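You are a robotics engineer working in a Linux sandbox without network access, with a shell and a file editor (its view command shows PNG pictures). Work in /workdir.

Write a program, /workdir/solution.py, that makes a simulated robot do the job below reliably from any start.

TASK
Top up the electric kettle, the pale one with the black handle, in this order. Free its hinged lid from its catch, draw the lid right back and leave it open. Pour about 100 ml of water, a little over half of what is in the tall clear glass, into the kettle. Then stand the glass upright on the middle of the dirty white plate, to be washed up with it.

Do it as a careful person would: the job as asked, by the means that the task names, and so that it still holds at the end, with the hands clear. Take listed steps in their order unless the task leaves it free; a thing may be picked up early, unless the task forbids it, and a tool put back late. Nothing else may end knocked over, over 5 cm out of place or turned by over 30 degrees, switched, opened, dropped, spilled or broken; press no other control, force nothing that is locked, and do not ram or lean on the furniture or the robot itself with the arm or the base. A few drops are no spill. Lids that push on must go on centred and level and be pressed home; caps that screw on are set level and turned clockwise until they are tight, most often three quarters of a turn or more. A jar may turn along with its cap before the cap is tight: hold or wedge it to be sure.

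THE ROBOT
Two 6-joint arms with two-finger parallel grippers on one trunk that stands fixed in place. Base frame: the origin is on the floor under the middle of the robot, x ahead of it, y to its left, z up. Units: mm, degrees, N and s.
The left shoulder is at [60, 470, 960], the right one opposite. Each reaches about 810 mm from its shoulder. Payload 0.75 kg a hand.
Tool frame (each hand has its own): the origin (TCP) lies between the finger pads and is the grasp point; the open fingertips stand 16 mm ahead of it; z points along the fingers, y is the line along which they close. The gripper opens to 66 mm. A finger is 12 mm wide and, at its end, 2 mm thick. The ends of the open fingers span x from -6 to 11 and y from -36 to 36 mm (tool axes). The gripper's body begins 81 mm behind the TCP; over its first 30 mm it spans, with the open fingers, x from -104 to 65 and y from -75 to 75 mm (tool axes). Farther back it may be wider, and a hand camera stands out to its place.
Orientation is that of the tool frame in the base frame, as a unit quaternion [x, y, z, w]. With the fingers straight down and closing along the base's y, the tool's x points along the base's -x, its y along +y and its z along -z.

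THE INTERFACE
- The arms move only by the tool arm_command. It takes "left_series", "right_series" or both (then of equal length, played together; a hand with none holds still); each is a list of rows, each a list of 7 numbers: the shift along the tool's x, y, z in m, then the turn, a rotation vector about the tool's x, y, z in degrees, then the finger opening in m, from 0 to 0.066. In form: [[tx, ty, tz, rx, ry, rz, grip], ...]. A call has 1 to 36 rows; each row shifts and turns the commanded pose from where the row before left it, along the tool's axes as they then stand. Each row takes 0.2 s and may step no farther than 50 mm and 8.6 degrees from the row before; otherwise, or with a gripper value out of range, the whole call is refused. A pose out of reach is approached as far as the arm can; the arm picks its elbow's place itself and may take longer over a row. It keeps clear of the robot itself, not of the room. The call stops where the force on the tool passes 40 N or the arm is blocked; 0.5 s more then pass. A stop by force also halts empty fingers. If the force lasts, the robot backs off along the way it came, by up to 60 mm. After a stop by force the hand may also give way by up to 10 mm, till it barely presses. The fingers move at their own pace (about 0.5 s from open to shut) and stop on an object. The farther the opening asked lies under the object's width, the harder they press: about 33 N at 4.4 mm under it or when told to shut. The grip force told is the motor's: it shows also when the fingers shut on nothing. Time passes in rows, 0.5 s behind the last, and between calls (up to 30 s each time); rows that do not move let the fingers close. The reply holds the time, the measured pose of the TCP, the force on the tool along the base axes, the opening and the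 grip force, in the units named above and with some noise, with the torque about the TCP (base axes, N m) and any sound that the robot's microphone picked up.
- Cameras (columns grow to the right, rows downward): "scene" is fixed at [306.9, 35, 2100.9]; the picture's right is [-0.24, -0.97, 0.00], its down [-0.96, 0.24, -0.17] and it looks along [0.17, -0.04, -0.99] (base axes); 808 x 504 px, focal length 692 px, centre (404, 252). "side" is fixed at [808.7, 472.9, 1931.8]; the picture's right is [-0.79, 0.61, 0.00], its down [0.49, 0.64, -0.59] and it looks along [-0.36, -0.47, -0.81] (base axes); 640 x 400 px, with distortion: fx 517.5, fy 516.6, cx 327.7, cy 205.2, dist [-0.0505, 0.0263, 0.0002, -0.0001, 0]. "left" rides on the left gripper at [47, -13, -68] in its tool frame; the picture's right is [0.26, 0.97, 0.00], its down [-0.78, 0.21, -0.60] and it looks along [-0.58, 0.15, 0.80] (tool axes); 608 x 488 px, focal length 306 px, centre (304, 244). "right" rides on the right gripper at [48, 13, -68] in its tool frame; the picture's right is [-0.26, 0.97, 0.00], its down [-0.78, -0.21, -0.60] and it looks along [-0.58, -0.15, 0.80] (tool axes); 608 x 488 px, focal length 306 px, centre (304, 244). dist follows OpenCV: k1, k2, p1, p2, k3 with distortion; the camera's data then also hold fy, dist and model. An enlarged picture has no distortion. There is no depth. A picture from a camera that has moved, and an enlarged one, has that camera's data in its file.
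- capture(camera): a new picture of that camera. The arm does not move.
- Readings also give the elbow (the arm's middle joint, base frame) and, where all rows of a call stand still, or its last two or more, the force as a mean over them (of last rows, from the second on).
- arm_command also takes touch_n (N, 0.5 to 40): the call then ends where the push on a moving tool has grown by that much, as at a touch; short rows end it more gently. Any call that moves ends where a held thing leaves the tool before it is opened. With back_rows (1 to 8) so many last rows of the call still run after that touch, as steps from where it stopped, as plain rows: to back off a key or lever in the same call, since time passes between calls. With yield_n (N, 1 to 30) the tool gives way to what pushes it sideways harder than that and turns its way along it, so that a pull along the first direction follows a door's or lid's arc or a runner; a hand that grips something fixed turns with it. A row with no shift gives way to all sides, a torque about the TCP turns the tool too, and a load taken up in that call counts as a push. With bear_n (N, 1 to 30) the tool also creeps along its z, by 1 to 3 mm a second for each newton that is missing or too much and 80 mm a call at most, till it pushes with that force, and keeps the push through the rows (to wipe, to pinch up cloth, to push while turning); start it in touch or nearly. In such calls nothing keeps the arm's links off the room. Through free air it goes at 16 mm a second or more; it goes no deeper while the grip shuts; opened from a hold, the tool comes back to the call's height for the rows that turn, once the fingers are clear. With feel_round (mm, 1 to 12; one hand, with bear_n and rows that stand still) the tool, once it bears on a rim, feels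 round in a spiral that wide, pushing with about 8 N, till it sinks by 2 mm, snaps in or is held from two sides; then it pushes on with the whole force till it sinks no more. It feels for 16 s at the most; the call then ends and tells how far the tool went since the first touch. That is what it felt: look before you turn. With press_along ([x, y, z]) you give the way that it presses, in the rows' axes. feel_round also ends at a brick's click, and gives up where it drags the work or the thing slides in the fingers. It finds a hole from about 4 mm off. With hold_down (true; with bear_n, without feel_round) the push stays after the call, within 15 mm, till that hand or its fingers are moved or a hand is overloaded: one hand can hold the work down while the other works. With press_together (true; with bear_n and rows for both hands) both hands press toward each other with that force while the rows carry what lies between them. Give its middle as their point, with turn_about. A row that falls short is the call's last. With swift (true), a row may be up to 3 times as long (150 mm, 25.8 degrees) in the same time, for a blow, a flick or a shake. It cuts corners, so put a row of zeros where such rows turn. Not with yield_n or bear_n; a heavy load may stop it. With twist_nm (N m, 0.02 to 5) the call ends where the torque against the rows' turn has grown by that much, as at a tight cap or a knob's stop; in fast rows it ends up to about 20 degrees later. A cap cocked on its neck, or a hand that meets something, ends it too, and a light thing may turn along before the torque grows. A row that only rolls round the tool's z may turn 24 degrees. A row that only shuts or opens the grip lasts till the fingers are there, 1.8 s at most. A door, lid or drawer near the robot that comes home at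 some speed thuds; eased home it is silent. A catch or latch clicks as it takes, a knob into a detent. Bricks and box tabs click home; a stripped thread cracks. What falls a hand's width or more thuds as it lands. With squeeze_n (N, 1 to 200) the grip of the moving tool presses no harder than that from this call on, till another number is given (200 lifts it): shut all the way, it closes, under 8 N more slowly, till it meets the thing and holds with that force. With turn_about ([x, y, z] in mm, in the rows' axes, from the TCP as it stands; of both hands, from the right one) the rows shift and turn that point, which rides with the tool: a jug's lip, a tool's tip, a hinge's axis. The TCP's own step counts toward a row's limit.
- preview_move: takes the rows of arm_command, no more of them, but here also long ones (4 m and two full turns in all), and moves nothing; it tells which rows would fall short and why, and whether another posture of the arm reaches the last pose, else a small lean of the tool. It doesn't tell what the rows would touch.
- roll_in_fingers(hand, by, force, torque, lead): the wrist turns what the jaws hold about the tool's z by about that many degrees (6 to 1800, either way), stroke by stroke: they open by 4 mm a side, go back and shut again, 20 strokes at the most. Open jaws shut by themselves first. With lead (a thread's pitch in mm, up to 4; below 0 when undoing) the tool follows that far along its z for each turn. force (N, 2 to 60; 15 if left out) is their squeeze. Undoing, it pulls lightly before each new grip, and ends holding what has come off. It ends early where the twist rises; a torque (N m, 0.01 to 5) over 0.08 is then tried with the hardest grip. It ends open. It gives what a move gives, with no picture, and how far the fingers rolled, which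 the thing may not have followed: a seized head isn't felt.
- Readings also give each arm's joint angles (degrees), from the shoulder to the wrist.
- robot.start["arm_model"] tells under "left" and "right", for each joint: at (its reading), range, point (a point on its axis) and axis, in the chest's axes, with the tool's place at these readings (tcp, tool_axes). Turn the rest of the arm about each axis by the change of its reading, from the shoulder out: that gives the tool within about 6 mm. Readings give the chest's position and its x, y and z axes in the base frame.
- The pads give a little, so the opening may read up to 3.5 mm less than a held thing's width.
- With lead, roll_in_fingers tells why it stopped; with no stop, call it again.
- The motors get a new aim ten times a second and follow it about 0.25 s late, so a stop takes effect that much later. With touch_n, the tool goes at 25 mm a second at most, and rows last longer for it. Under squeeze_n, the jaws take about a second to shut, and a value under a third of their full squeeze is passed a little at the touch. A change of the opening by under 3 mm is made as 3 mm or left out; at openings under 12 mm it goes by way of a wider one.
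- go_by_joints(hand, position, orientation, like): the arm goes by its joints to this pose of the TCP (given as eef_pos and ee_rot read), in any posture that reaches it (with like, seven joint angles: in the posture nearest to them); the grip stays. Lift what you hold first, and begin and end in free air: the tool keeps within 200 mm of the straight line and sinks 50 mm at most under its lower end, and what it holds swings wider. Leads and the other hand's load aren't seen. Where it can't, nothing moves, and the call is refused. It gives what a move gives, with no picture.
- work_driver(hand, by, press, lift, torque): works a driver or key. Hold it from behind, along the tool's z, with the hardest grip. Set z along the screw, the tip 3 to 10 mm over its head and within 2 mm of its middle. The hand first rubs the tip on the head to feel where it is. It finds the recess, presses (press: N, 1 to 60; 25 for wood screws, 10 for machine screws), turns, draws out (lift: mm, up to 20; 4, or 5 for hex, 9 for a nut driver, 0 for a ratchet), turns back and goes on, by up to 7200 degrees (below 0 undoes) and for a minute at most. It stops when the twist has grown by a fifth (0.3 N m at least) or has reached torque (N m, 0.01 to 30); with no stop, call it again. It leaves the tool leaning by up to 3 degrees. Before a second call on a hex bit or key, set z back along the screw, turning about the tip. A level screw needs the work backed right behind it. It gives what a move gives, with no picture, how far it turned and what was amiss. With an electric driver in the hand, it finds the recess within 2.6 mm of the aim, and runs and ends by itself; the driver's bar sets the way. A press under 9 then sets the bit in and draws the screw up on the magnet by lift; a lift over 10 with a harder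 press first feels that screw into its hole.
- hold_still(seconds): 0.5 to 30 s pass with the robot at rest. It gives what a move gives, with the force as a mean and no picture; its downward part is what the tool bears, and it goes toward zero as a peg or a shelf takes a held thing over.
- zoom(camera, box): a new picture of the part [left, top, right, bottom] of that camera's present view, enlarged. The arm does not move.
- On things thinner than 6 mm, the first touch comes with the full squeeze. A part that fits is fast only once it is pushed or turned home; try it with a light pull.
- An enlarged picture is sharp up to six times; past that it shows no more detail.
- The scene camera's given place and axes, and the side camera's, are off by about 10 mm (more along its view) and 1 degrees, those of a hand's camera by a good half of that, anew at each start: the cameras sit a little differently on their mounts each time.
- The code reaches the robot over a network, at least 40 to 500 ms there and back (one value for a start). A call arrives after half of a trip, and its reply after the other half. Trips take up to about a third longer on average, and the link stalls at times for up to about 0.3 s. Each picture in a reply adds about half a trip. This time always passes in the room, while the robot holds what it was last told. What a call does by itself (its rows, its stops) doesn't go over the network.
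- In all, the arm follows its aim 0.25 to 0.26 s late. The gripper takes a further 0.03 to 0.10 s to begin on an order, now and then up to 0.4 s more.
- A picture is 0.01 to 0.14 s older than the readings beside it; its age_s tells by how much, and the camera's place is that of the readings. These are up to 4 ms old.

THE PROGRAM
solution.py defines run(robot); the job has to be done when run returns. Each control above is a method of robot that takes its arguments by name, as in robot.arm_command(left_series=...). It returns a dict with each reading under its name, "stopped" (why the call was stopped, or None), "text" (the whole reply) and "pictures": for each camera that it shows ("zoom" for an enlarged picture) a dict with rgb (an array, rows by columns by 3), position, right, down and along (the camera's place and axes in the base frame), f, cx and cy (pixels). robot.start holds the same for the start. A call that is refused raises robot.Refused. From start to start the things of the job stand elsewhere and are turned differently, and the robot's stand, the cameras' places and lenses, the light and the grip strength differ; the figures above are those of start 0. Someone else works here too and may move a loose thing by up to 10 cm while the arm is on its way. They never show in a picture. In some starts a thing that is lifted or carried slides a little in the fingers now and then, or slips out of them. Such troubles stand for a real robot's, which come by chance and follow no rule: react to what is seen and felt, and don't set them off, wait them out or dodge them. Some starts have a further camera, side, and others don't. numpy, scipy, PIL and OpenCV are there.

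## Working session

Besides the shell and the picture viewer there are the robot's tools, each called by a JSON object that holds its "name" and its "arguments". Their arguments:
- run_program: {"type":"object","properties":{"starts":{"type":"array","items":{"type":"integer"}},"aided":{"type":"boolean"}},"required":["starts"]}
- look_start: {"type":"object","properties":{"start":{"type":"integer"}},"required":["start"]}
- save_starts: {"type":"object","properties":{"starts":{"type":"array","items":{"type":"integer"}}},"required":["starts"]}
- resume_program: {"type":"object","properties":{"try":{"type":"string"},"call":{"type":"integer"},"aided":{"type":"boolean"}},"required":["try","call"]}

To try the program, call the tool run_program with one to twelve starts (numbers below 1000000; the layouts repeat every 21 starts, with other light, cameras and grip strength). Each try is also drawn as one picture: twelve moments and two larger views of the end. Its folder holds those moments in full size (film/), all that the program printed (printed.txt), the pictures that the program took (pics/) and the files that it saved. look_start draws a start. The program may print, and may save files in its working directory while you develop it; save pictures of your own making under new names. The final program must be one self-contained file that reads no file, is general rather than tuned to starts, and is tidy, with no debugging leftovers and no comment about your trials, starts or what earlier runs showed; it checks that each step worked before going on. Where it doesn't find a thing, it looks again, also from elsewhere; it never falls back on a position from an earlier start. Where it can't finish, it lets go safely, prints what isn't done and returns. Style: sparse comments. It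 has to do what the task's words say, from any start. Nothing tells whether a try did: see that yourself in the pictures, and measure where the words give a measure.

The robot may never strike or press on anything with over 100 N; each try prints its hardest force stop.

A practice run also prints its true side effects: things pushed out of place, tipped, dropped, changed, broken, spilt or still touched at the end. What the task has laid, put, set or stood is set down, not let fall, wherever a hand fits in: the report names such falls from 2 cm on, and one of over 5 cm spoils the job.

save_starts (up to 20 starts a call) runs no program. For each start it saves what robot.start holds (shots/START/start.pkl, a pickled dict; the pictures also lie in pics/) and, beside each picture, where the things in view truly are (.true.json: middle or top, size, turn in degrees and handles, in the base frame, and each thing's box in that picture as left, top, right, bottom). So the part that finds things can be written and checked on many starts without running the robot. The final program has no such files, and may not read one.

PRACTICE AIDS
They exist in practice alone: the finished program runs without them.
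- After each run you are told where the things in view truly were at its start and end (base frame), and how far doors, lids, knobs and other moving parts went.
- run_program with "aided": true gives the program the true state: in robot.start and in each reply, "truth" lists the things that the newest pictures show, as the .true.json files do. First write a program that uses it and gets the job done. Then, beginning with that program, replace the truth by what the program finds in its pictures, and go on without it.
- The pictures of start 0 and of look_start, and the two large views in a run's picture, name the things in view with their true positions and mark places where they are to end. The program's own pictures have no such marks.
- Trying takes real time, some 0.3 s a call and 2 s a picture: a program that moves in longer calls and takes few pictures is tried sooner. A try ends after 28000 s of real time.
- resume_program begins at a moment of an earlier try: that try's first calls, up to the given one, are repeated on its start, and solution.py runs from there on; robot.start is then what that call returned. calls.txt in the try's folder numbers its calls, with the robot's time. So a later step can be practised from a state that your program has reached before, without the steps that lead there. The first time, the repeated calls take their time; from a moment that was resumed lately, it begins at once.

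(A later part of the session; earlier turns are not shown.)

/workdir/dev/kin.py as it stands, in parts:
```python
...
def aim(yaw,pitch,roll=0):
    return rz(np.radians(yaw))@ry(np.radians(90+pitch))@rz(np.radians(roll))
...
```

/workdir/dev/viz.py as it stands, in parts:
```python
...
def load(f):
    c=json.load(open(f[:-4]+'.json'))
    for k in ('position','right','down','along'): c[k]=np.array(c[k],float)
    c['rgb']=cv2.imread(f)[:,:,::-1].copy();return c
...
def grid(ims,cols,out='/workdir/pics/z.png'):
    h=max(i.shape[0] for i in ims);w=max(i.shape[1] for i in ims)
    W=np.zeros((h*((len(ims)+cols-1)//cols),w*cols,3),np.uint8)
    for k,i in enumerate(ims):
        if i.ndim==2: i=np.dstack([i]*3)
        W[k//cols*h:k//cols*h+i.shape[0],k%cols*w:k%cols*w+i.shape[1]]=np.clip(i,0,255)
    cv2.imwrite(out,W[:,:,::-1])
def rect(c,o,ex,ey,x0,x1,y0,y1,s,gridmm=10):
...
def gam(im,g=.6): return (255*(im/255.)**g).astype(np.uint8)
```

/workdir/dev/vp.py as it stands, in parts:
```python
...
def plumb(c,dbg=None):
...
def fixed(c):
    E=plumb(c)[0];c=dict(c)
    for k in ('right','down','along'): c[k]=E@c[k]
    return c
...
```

View /workdir/pics/z.png

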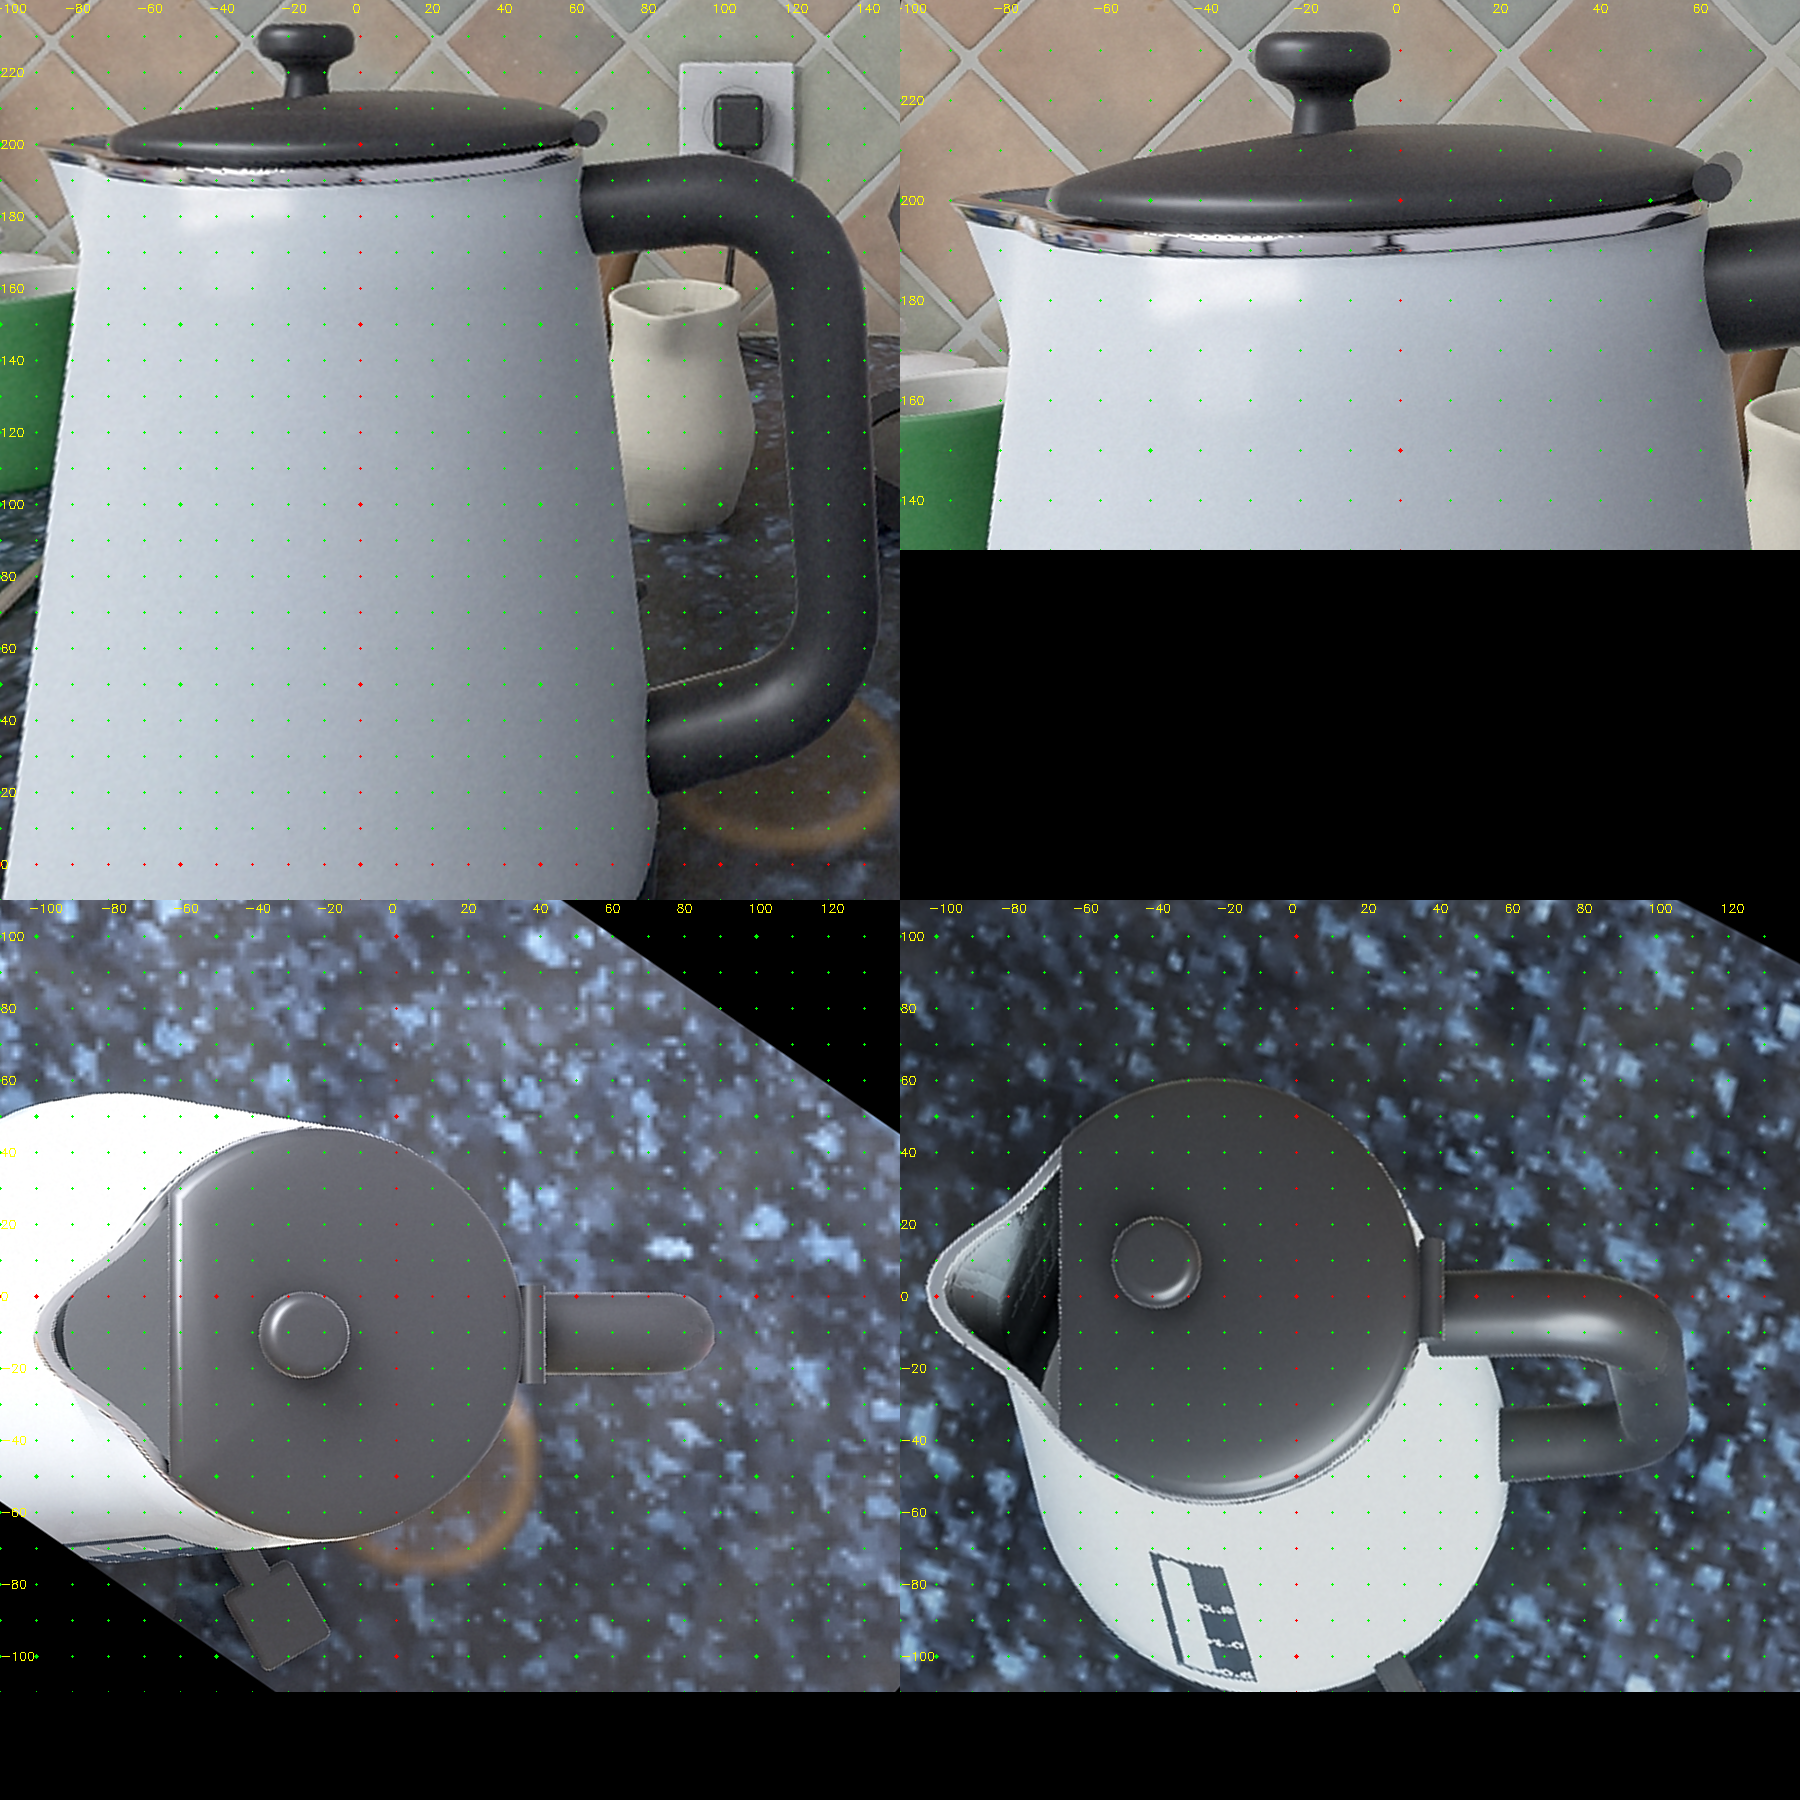

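```bash
cd /workdir/dev; cat > m2.py <<'E'
from vp import *
D='../runs/007_start12/pics/'
def zf(z,f):
    E=plumb(load(D+f))[0];c=load(D+z);print(Rot.from_matrix(E).as_rotvec(degrees=True))
    for k in ('right','down','along'): c[k]=E@c[k]
    c['rgb']=gam(c['rgb'],.8)
    return c
ims=[];g=np.array([558,-77,910.])
for z,f in (('021_zoom.png','020_right.png'),('025_zoom.png','024_right.png'),('027_zoom.png','026_right.png')):
    c=zf(z,f);d=g-c['position'];print(d,np.hypot(*d[:2]));d[2]=0;d/=np.linalg.norm(d)
    ims.append(rect(c,g,[d[1],-d[0],0],[0,0,1],-50,50,-20,175,6))
c=load(D+'002_zoom.png');c['rgb']=gam(c['rgb'],.8);print(c['position'])
ims.append(rect(c,[558,-77,1060],[0,1,0],[-1,0,0],-60,40,-60,40,6))
grid(ims,4)
E
python3 m2.py
```

```text
[ 0.85223156 -3.05414026  1.16457911]
[ 214.7  182.4 -148.5] 281.71945264748757
[ 0.21994653 -0.09219167 -1.41132321]
[167.1 137.1 -82.8] 216.1453677505026
[ 0.19463822 -0.10578373 -1.43109466]
[166.9 136.9 -82.9] 215.863892302534
[ 599.2  -89.2 2101.5]
```

View /workdir/pics/z.png

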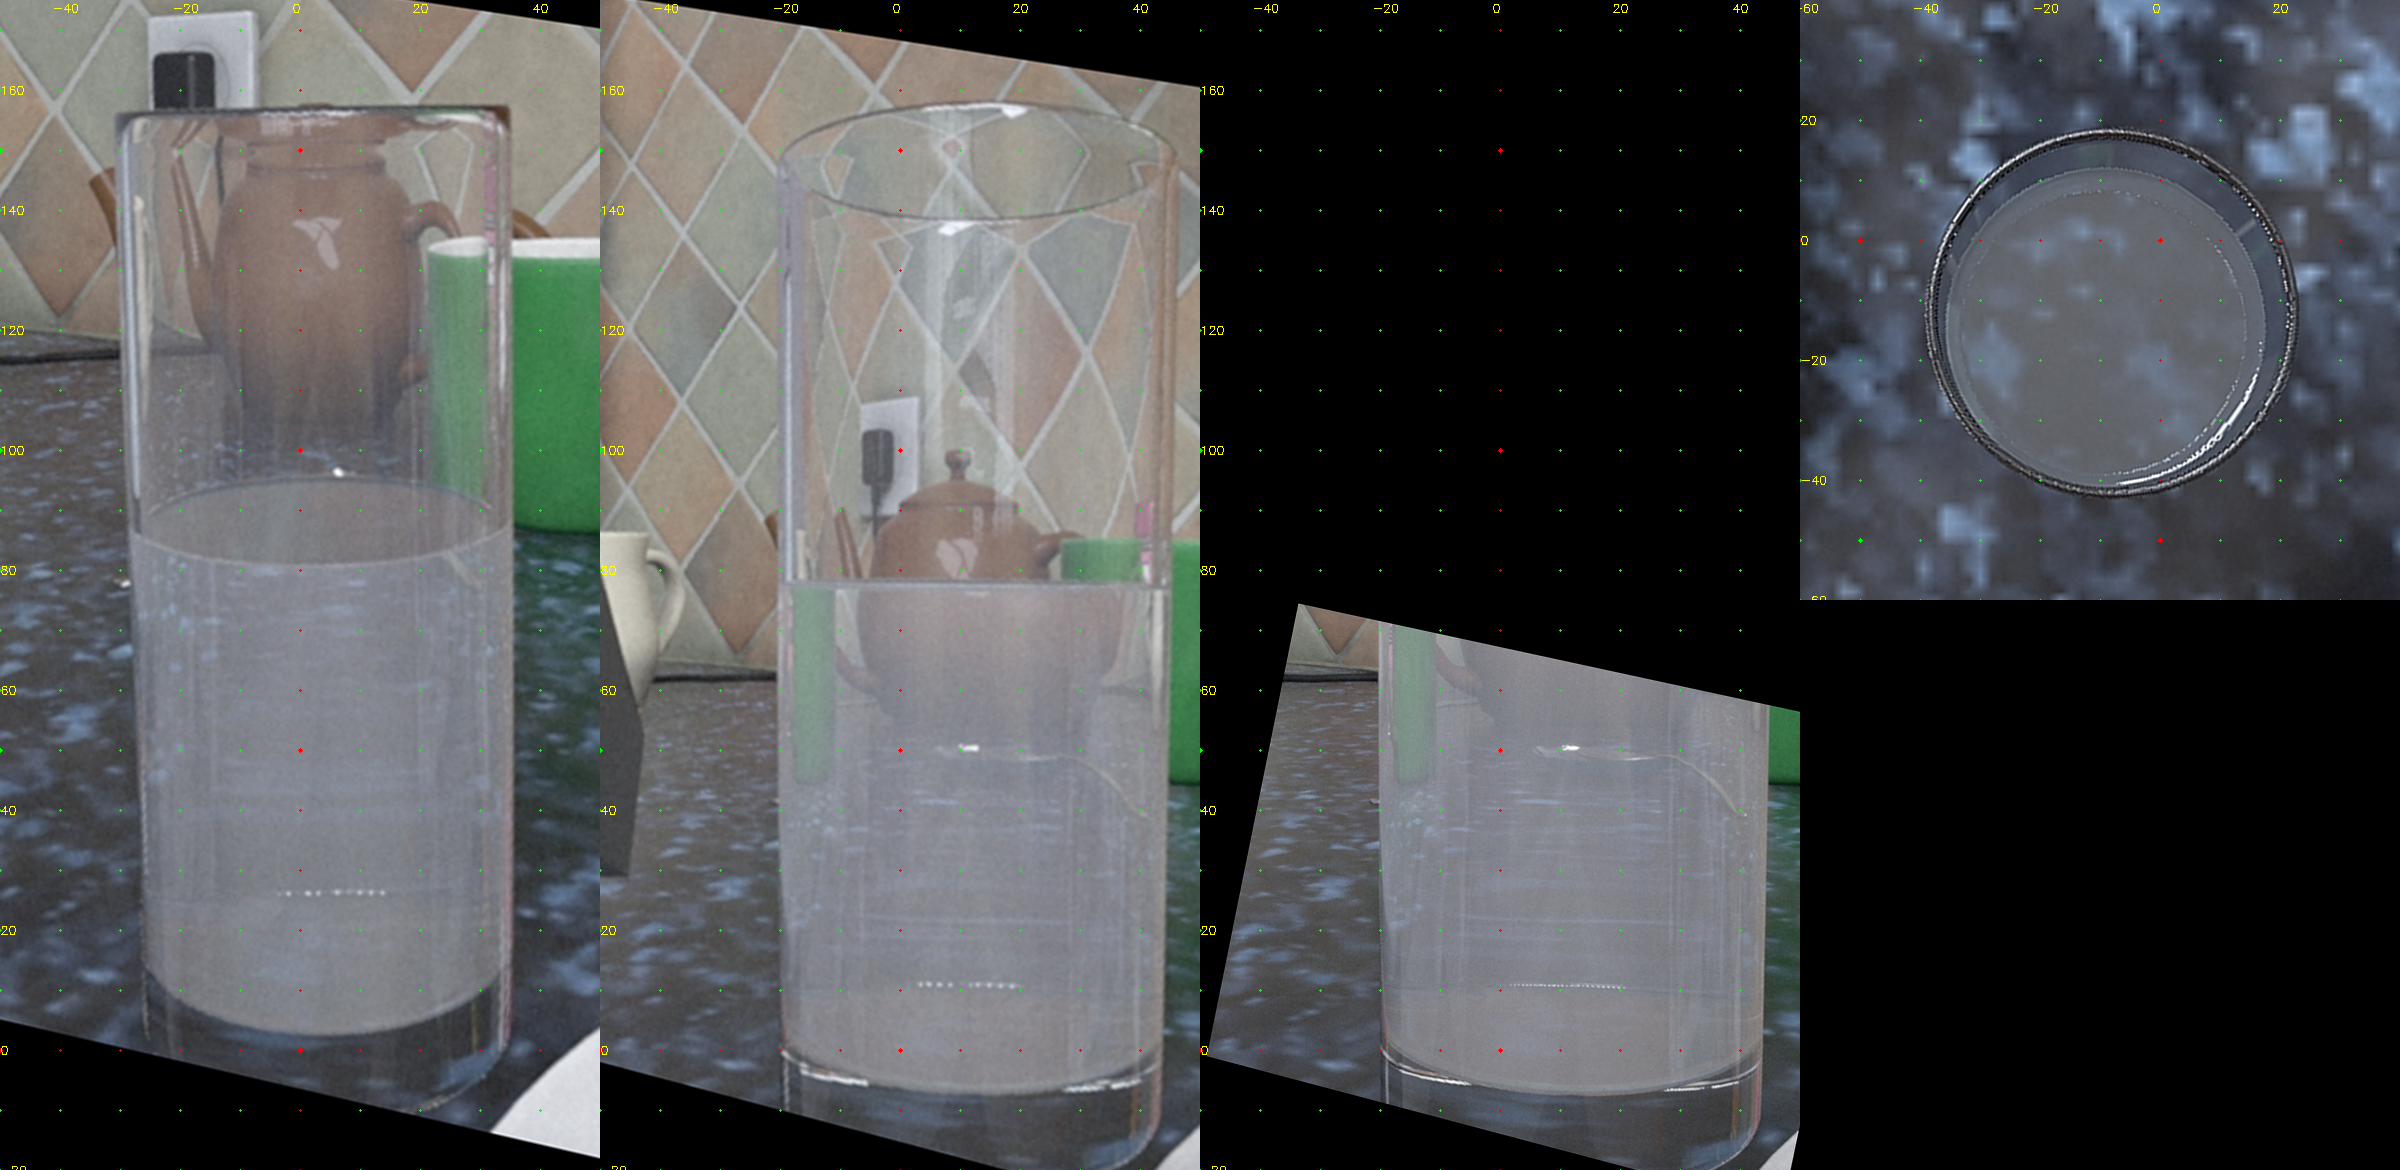

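```bash
cd /workdir/dev; python3 -c "
from vp import *
ims=[]
for n in ['020_right','024_right']:
    c=load(f'../runs/007_start12/pics/{n}.png');im=c['rgb'].copy();print(plumb(c,im)[1:]);ims.append(cv2.resize(im[::-1,::-1],None,fx=1.5,fy=1.5))
    c=fixed(c)
    ims.append(rect(c,[1230,0,910],[0,-1,0],[0,0,1],-1000,500,0,900,.6,0))
grid(ims,2)
"
```

```text
(array([0.10575456, 0.16911777, 0.13587148]), np.int64(199), 345)
(array([0.11381651, 0.10438156, 0.11916478]), np.int64(158), 304)
```

View /workdir/pics/z.png

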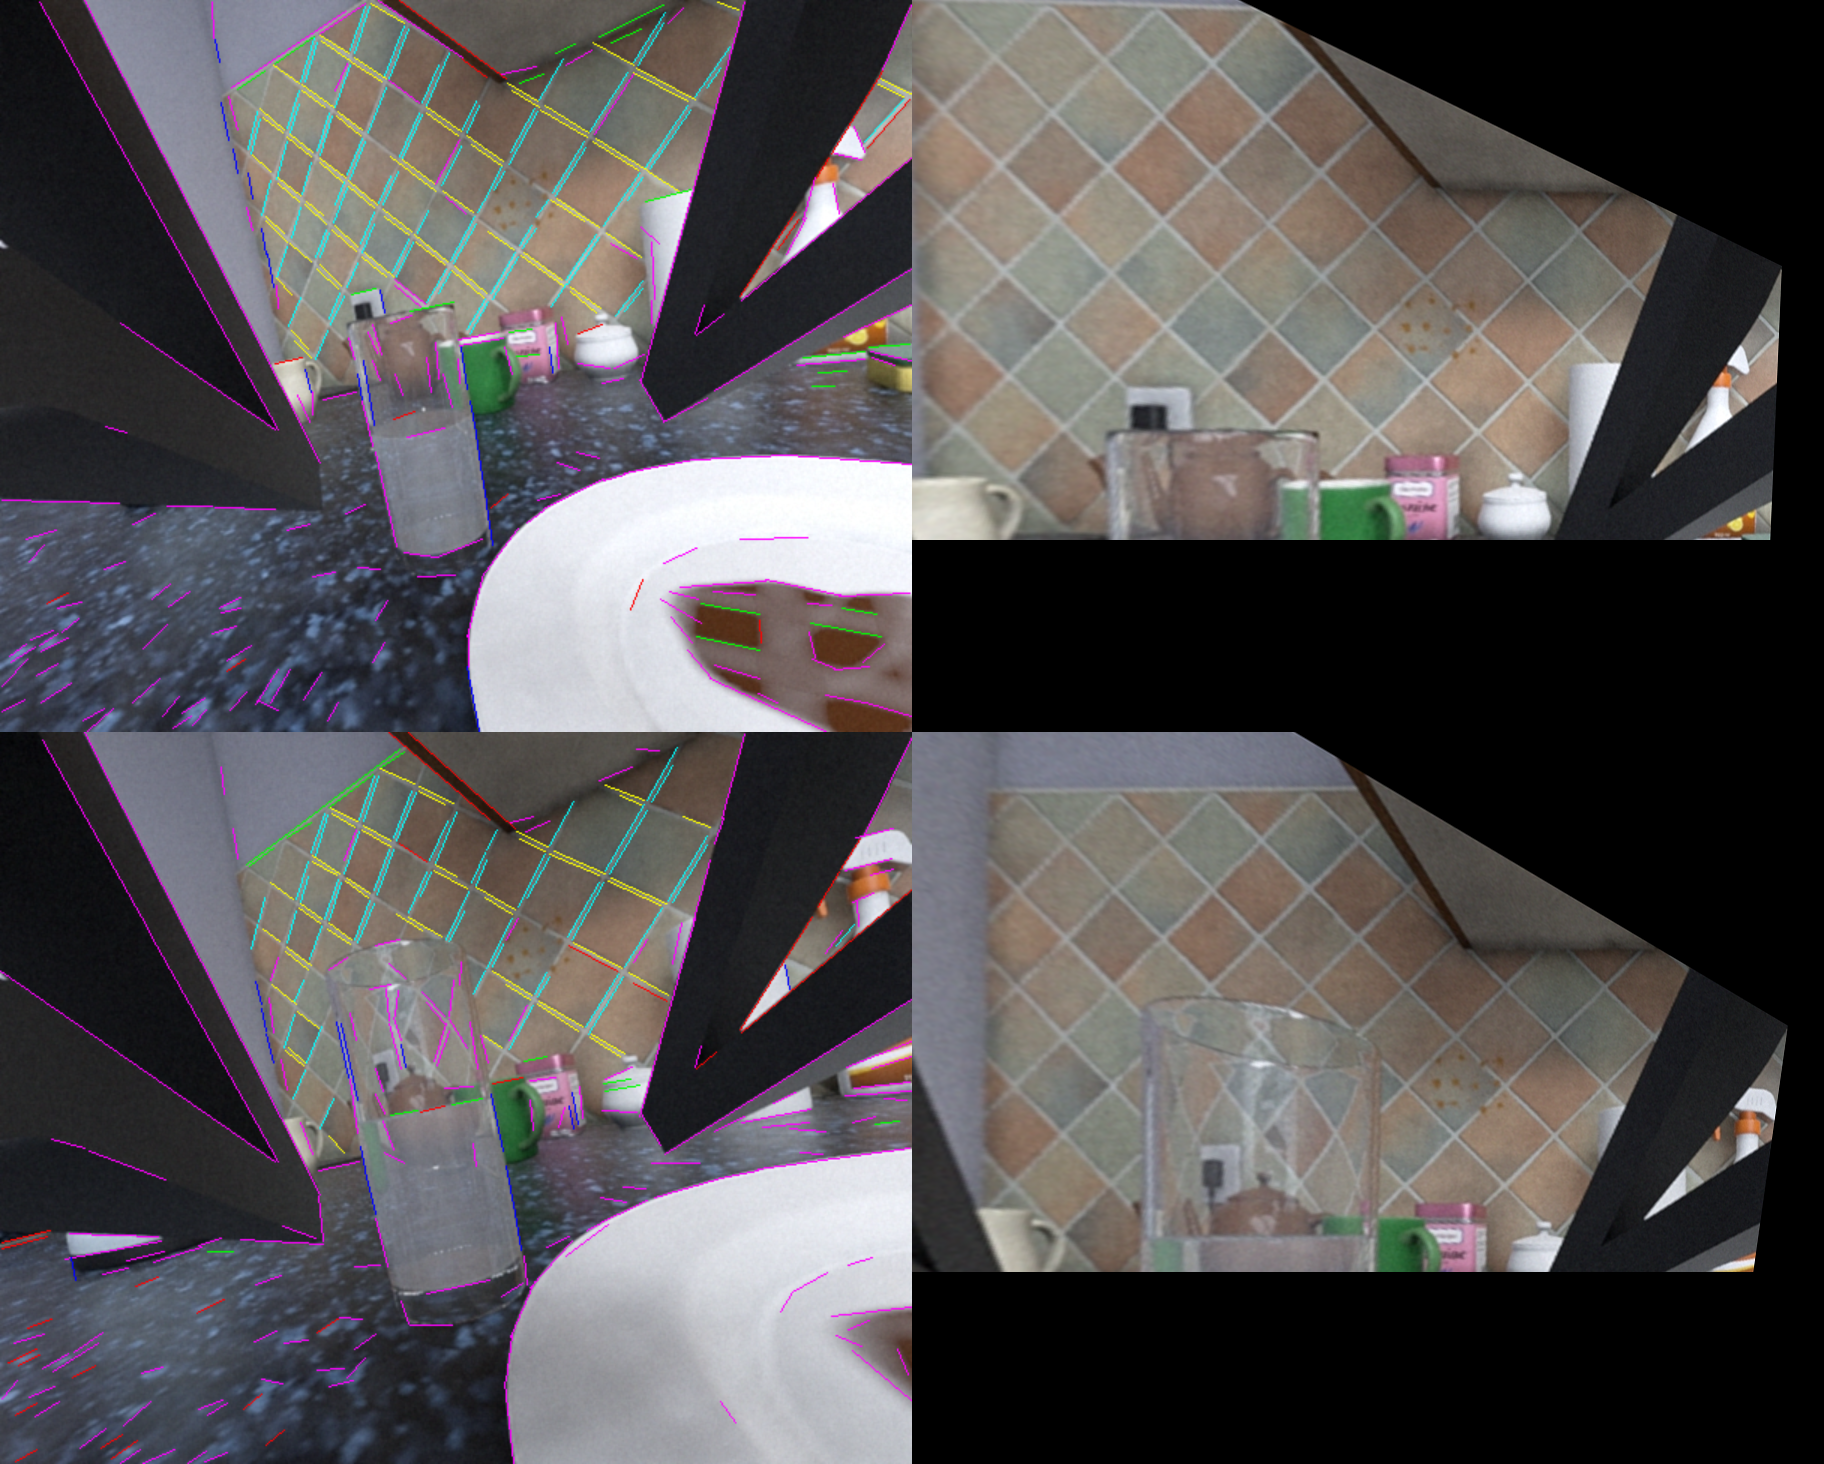

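```bash
cd /workdir/dev; cat > m3.py <<'E'
from vp import *
from kin import aim
D='../runs/007_start12/pics/'
ims=[]
for z,roll in (('035',0),('038',90),('042',170)):
    c=load(D+z+'_zoom.png');c['rgb']=gam(c['rgb'],.55);R=aim(50,0,roll)
    ims.append(rect(c,[400-12,-180-10,1151],R[:,2],R[:,0] if roll==90 else R[:,1],-280,40,-125,110,3.1))
grid(ims,2)
E
python3 m3.py
```

```text
(no output)
```

View /workdir/pics/z.png

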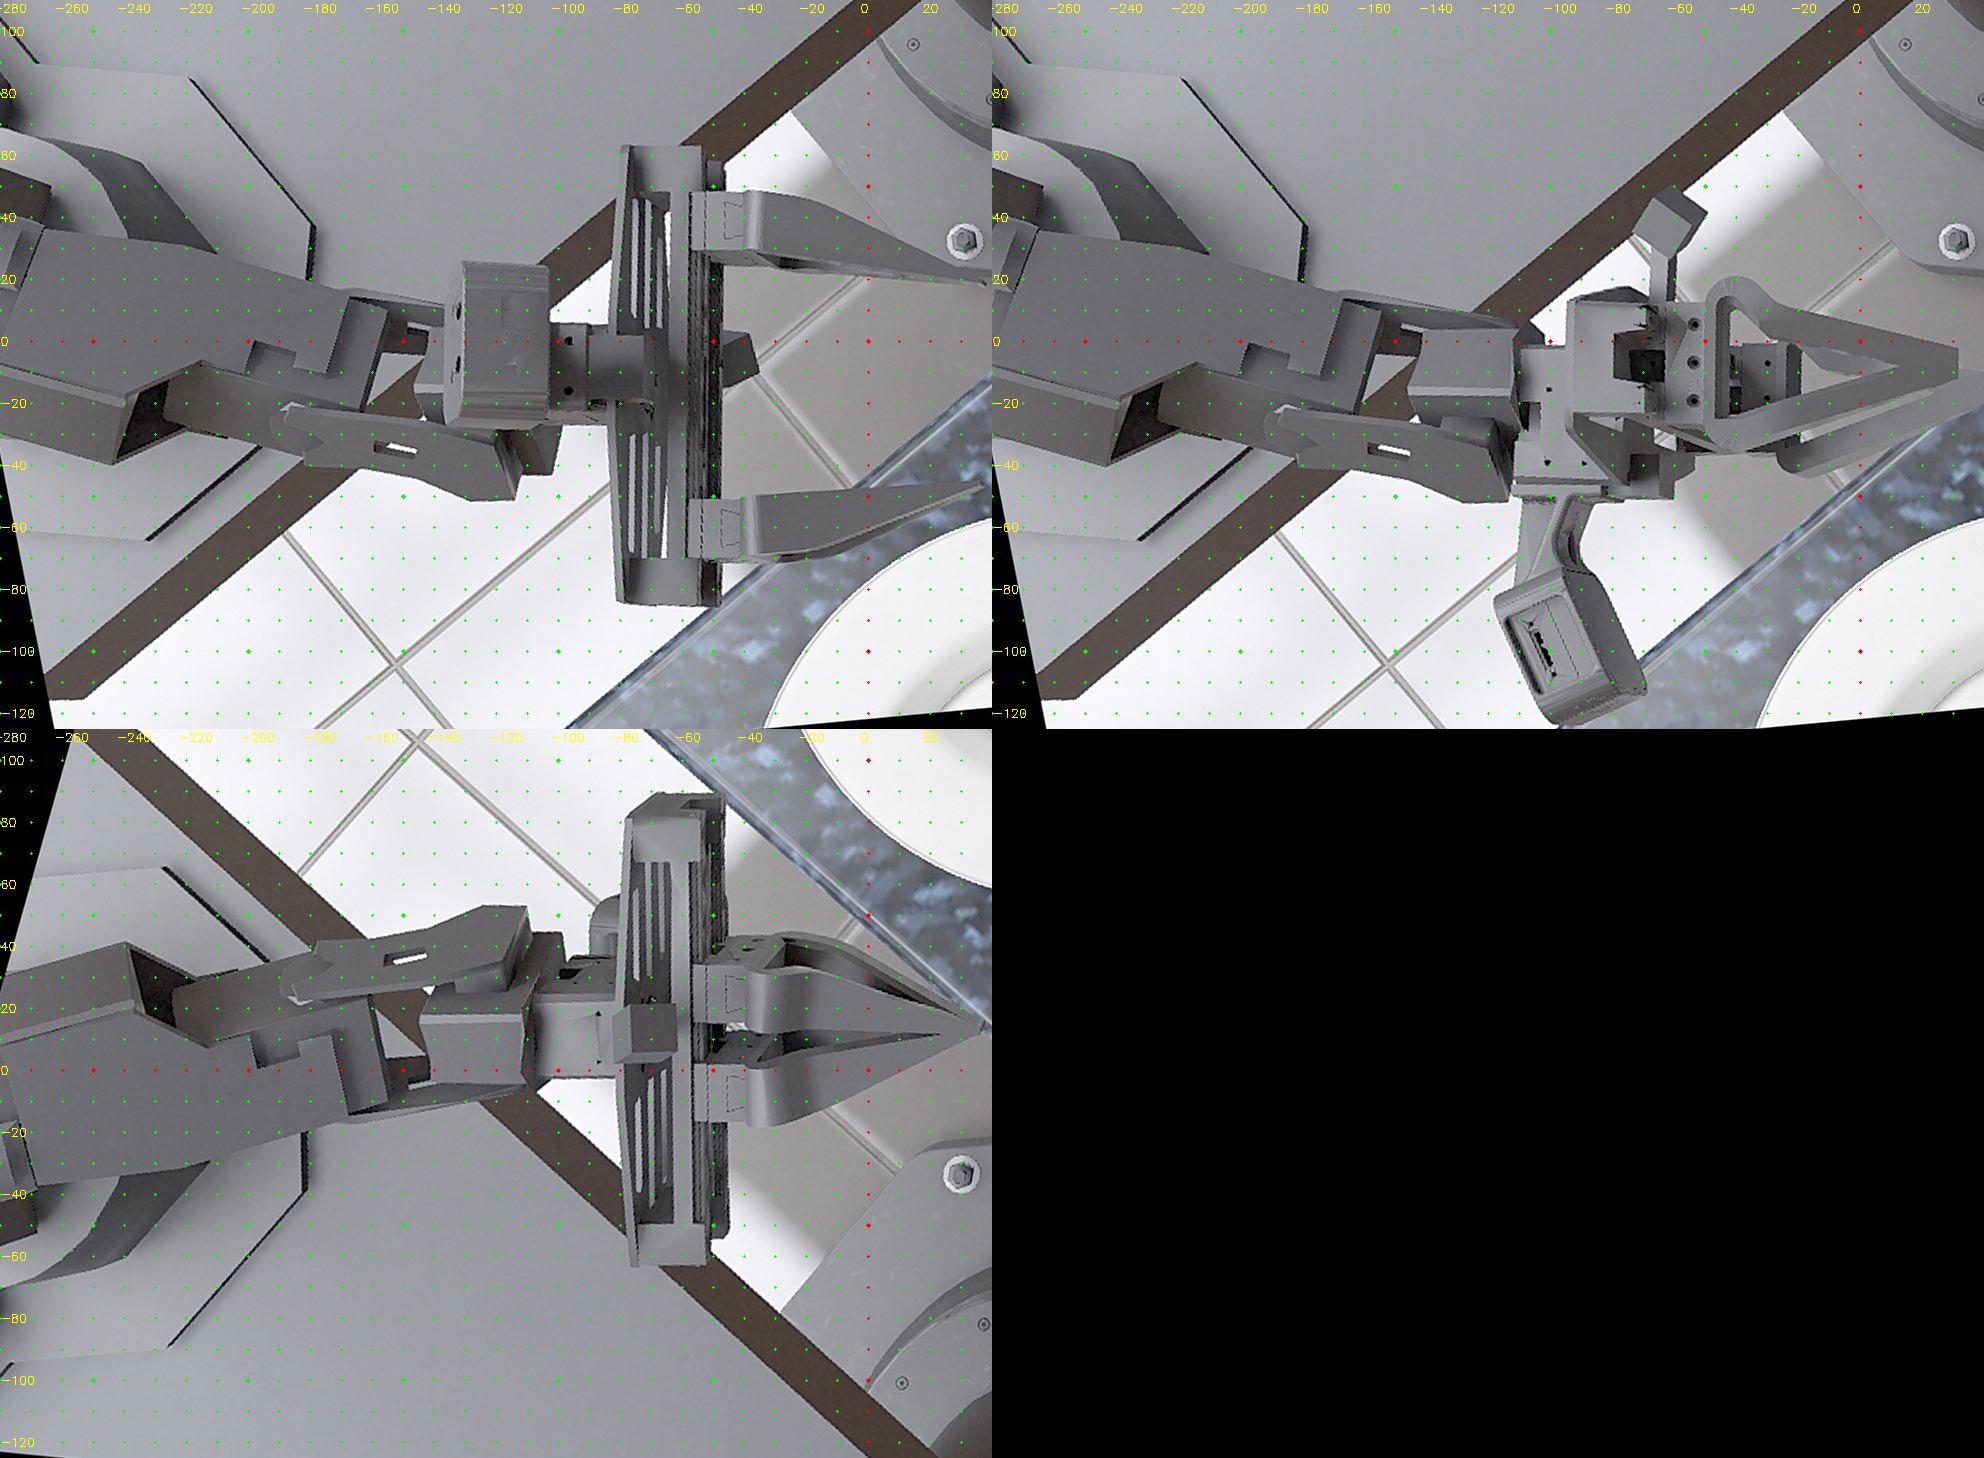

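```bash
cd /workdir/dev; cat > lat.py <<'E'
from viz import *
from scipy.spatial.transform import Rotation as Rot
from scipy import ndimage as ndi
S=np.sqrt(.5)
DIAG=np.array([[0,S,S],[0,S,-S]])
def axes(c): return np.stack([c['right'],c['down'],c['along']],1)
def ridges(c,s=1.3):
    g=np.log(c['rgb'][...,2].astype(np.float32)+12)
    d=lambda a,b:ndi.gaussian_filter(g,s,order=(b,a))
    gx,gy,xx,xy,yy=d(1,0),d(0,1),d(2,0),d(1,1),d(0,2)
    half=np.hypot((xx-yy)/2,xy);lam=(xx+yy)/2-half;other=(xx+yy)/2+half
    ang=.5*np.arctan2(-2*xy,yy-xx);nx,ny=np.cos(ang),np.sin(ang)
    t=-(gx*nx+gy*ny)/np.minimum(lam,-1e-9)
    bright=ndi.minimum_filter(g,9)>np.log(35+12)
    ok=(lam<-.008)&(np.abs(other)<-.45*lam)&(np.abs(t*nx)<.5)&(np.abs(t*ny)<.5)&bright
    v,u=np.nonzero(ok)
    return np.stack([u+.5+(t*nx)[ok],v+.5+(t*ny)[ok]],1),np.stack([nx[ok],ny[ok]],1)
def lattice(c,dbg=None):
    uv,n=ridges(c);A=axes(c)
    ray=np.c_[(uv-[c['cx'],c['cy']])/c['f'],np.ones(len(uv))]@A.T
    tan=np.c_[-n[:,1],n[:,0],np.zeros(len(uv))]@A.T
    pl=np.cross(ray,tan);pl/=np.linalg.norm(pl,axis=1,keepdims=True)
    ray/=np.linalg.norm(ray,axis=1,keepdims=True)
    mis=np.abs(pl@DIAG.T)/np.sqrt(1-(ray@DIAG.T)**2);fam=mis.argmin(1)
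    k=(mis.min(1)<.25)&(ray[:,0]>.4)&(ray[:,2]>-.45)
    uv,ray,fam=uv[k],ray[k],fam[k]
    if len(uv)<150: return None
    across=DIAG[1-fam]
    def coord(E,sl=slice(None)):
        r=ray[sl]@E.T;return (r*across[sl]).sum(1)/r[:,0],r
    sub=slice(None,None,max(1,len(uv)//1200))
    fr=np.fft.rfftfreq(1024,1/128);band=(fr>3.2)&(fr<12.5)
    t=np.arange(-7.5,7.6,1.5);G=np.stack(np.meshgrid(t,t,t),-1).reshape(-1,3);G=G[np.linalg.norm(G,axis=1)<9.5]
    Es=Rot.from_rotvec(G,degrees=True).as_matrix()
    r=np.einsum('gij,nj->gni',Es,ray[sub]);w=(r*across[sub]).sum(2)/r[...,0]
    idx=(np.round(w*128).astype(int)%1024)+1024*fam[sub]+2048*np.arange(len(G))[:,None]
    F=np.fft.rfft(np.bincount(idx.ravel(),minlength=2048*len(G)).reshape(-1,2,1024))[...,band]
    sc=np.sqrt(np.abs(F)).sum(1)/fr[band]**.05;g,j=np.unravel_index(sc.argmax(),sc.shape)
    E=Es[g];kf=fr[band][j];ph=-np.angle(F[g,:,j])/2/np.pi
    for it in range(24):
        w,r=coord(E);res=w*kf-ph[fam];res-=np.round(res)
        grad=(across-w[:,None]*[1,0,0])/r[:,:1];px=c['f']/kf/np.linalg.norm(grad,axis=1)
        J=np.c_[np.cross(r,grad)*kf,w,-1.*(fam==0),-1.*(fam==1)]*px[:,None];res*=px
        s=max(.7,4*.8**it);wt=np.maximum(0,1-(res/s/2)**2)**2
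        H=J.T@(J*wt[:,None])+np.eye(6)*1e-6;d=-np.linalg.solve(H,J.T@(wt*res))
        E=Rot.from_rotvec(d[:3]).as_matrix()@E;kf+=d[3];ph+=d[4:]
    inl=np.abs(res)<1
    if dbg is not None:
        for p,f,i in zip(uv.astype(int),fam,inl): dbg[p[1],p[0]]=[(255,255,0),(0,255,255)][f] if i else (255,0,0)
    return dict(E=E,k=kf,ph=ph%1,sig=np.degrees(np.sqrt(np.diag(np.linalg.inv(H))[:3])),n=(int((inl&(fam==0)).sum()),int((inl&(fam==1)).sum()),len(uv)),rms=np.sqrt(np.mean(res[inl]**2)))
if __name__=='__main__':
    import glob,sys,time
    ims=[]
    for f in sorted(glob.glob(sys.argv[1]+'/pics/*[lr][ei][fg]*.png')):
        if '000_' in f: continue
        c=load(f);im=c['rgb'].copy();t=time.time();o=lattice(c,im)
        if o is None: print(f,'none');continue
        print(f[8:],Rot.from_matrix(o['E']).as_rotvec(degrees=True).round(2),o['sig'].round(2),o['n'],round(o['rms'],2),c['position'],round(o['k'],3),o['ph'].round(3),round(time.time()-t,2))
        ims.append(im[::-1,::-1])
    grid(ims[-9:],3)
E
python3 lat.py '../runs/00[567]*'
```

```text
005_start0/pics/007_right.png [ 1.14  2.99 -1.4 ] [0.02 0.06 0.04] (1171, 1333, 3918) 0.34 [ 329.1 -243.5 1074.6] 8.732 [0.894 0.592] 0.24
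005_start0/pics/009_right.png [ 1.47  3.   -0.9 ] [0.02 0.05 0.04] (1096, 1234, 3956) 0.33 [ 438.2 -160.7 1026.5] 7.65 [0.953 0.342] 0.18
005_start0/pics/012_right.png [ 1.84  2.86 -0.57] [0.02 0.06 0.04] (793, 978, 3446) 0.32 [ 479.1 -129.3  984. ] 7.25 [0.441 0.42 ] 0.23
005_start0/pics/029_right.png [ 1.29  3.13 -1.01] [0.03 0.06 0.04] (591, 726, 3194) 0.32 [ 509.4 -105.1  980.9] 6.936 [0.256 0.279] 0.17
005_start0/pics/033_left.png [0.81 0.47 2.06] [0.02 0.06 0.03] (1741, 1681, 6840) 0.31 [ 318.5  332.7 1194.2] 8.658 [0.648 0.743] 0.17
005_start0/pics/035_left.png [0.56 0.6  1.2 ] [0.01 0.04 0.03] (1776, 1612, 6717) 0.32 [ 376.7  304.5 1156.5] 8.081 [0.594 0.198] 0.16
005_start0/pics/039_left.png [0.59 0.63 1.26] [0.01 0.05 0.03] (1744, 1711, 7017) 0.3 [ 440.   275.4 1150.4] 7.455 [0.768 0.452] 0.16
006_start0/pics/003_left.png [0.42 0.76 1.  ] [0.01 0.04 0.02] (1973, 1805, 7456) 0.33 [ 450.   269.6 1159. ] 7.361 [0.885 0.421] 0.16
006_start0/pics/006_left.png [0.43 0.82 0.91] [0.01 0.05 0.02] (1578, 1454, 5996) 0.31 [ 487.5  252.7 1129.1] 6.994 [0.804 0.756] 0.17
006_start0/pics/010_left.png [0.43 0.85 0.88] [0.01 0.06 0.02] (903, 1000, 4059) 0.33 [ 491.2  254.5 1131.2] 6.962 [0.807 0.722] 0.15
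006_start0/pics/027_left.png [ 0.41 -0.83  2.53] [0.01 0.09 0.06] (1031, 955, 3588) 0.32 [ 496.5  226.6 1185.8] 6.897 [0.345 0.563] 0.19
006_start0/pics/034_left.png [ 0.39 -0.64  2.51] [0.01 0.05 0.02] (2128, 2115, 7345) 0.3 [ 497.2  225.5 1187.2] 6.886 [0.373 0.545] 0.16
007_start12/pics/005_left.png [0.61 1.07 0.77] [0.02 0.06 0.05] (1668, 1548, 5614) 0.28 [ 324.2  399.4 1139.7] 7.618 [0.82  0.697] 0.24
007_start12/pics/007_left.png [0.61 1.11 0.77] [0.02 0.06 0.05] (1660, 1556, 5588) 0.27 [ 324.2  399.4 1139.6] 7.622 [0.823 0.695] 0.17
007_start12/pics/012_left.png [1.1  0.57 1.71] [0.02 0.09 0.04] (1455, 1637, 5313) 0.27 [ 394.3  373.8 1195.3] 6.927 [0.33  0.514] 0.16
007_start12/pics/020_right.png [ 0.26 -0.71 -0.47] [0.02 0.04 0.03] (1503, 1657, 5259) 0.32 [ 343.3 -259.3 1058.6] 7.581 [0.802 0.698] 0.15
007_start12/pics/024_right.png [-0.03 -0.55 -0.6 ] [0.02 0.05 0.04] (1168, 1326, 4595) 0.33 [ 390.8 -214.2  992.7] 7.105 [0.045 0.845] 0.17
007_start12/pics/026_right.png [-0.03 -0.5  -0.62] [0.02 0.05 0.04] (1209, 1308, 4738) 0.33 [ 391.  -214.   992.9] 7.108 [0.048 0.837] 0.18
007_start12/pics/028_right.png [-0.04 -0.51 -0.62] [0.02 0.05 0.04] (1170, 1323, 4694) 0.33 [ 391.1 -213.8  993. ] 7.107 [0.047 0.837] 0.17
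007_start12/pics/043_right.png [-0.36  0.29 -0.25] [0.03 0.14 0.08] (750, 742, 2457) 0.31 [ 359.  -234.5 1199.6] 7.361 [0.586 0.733] 0.14
```

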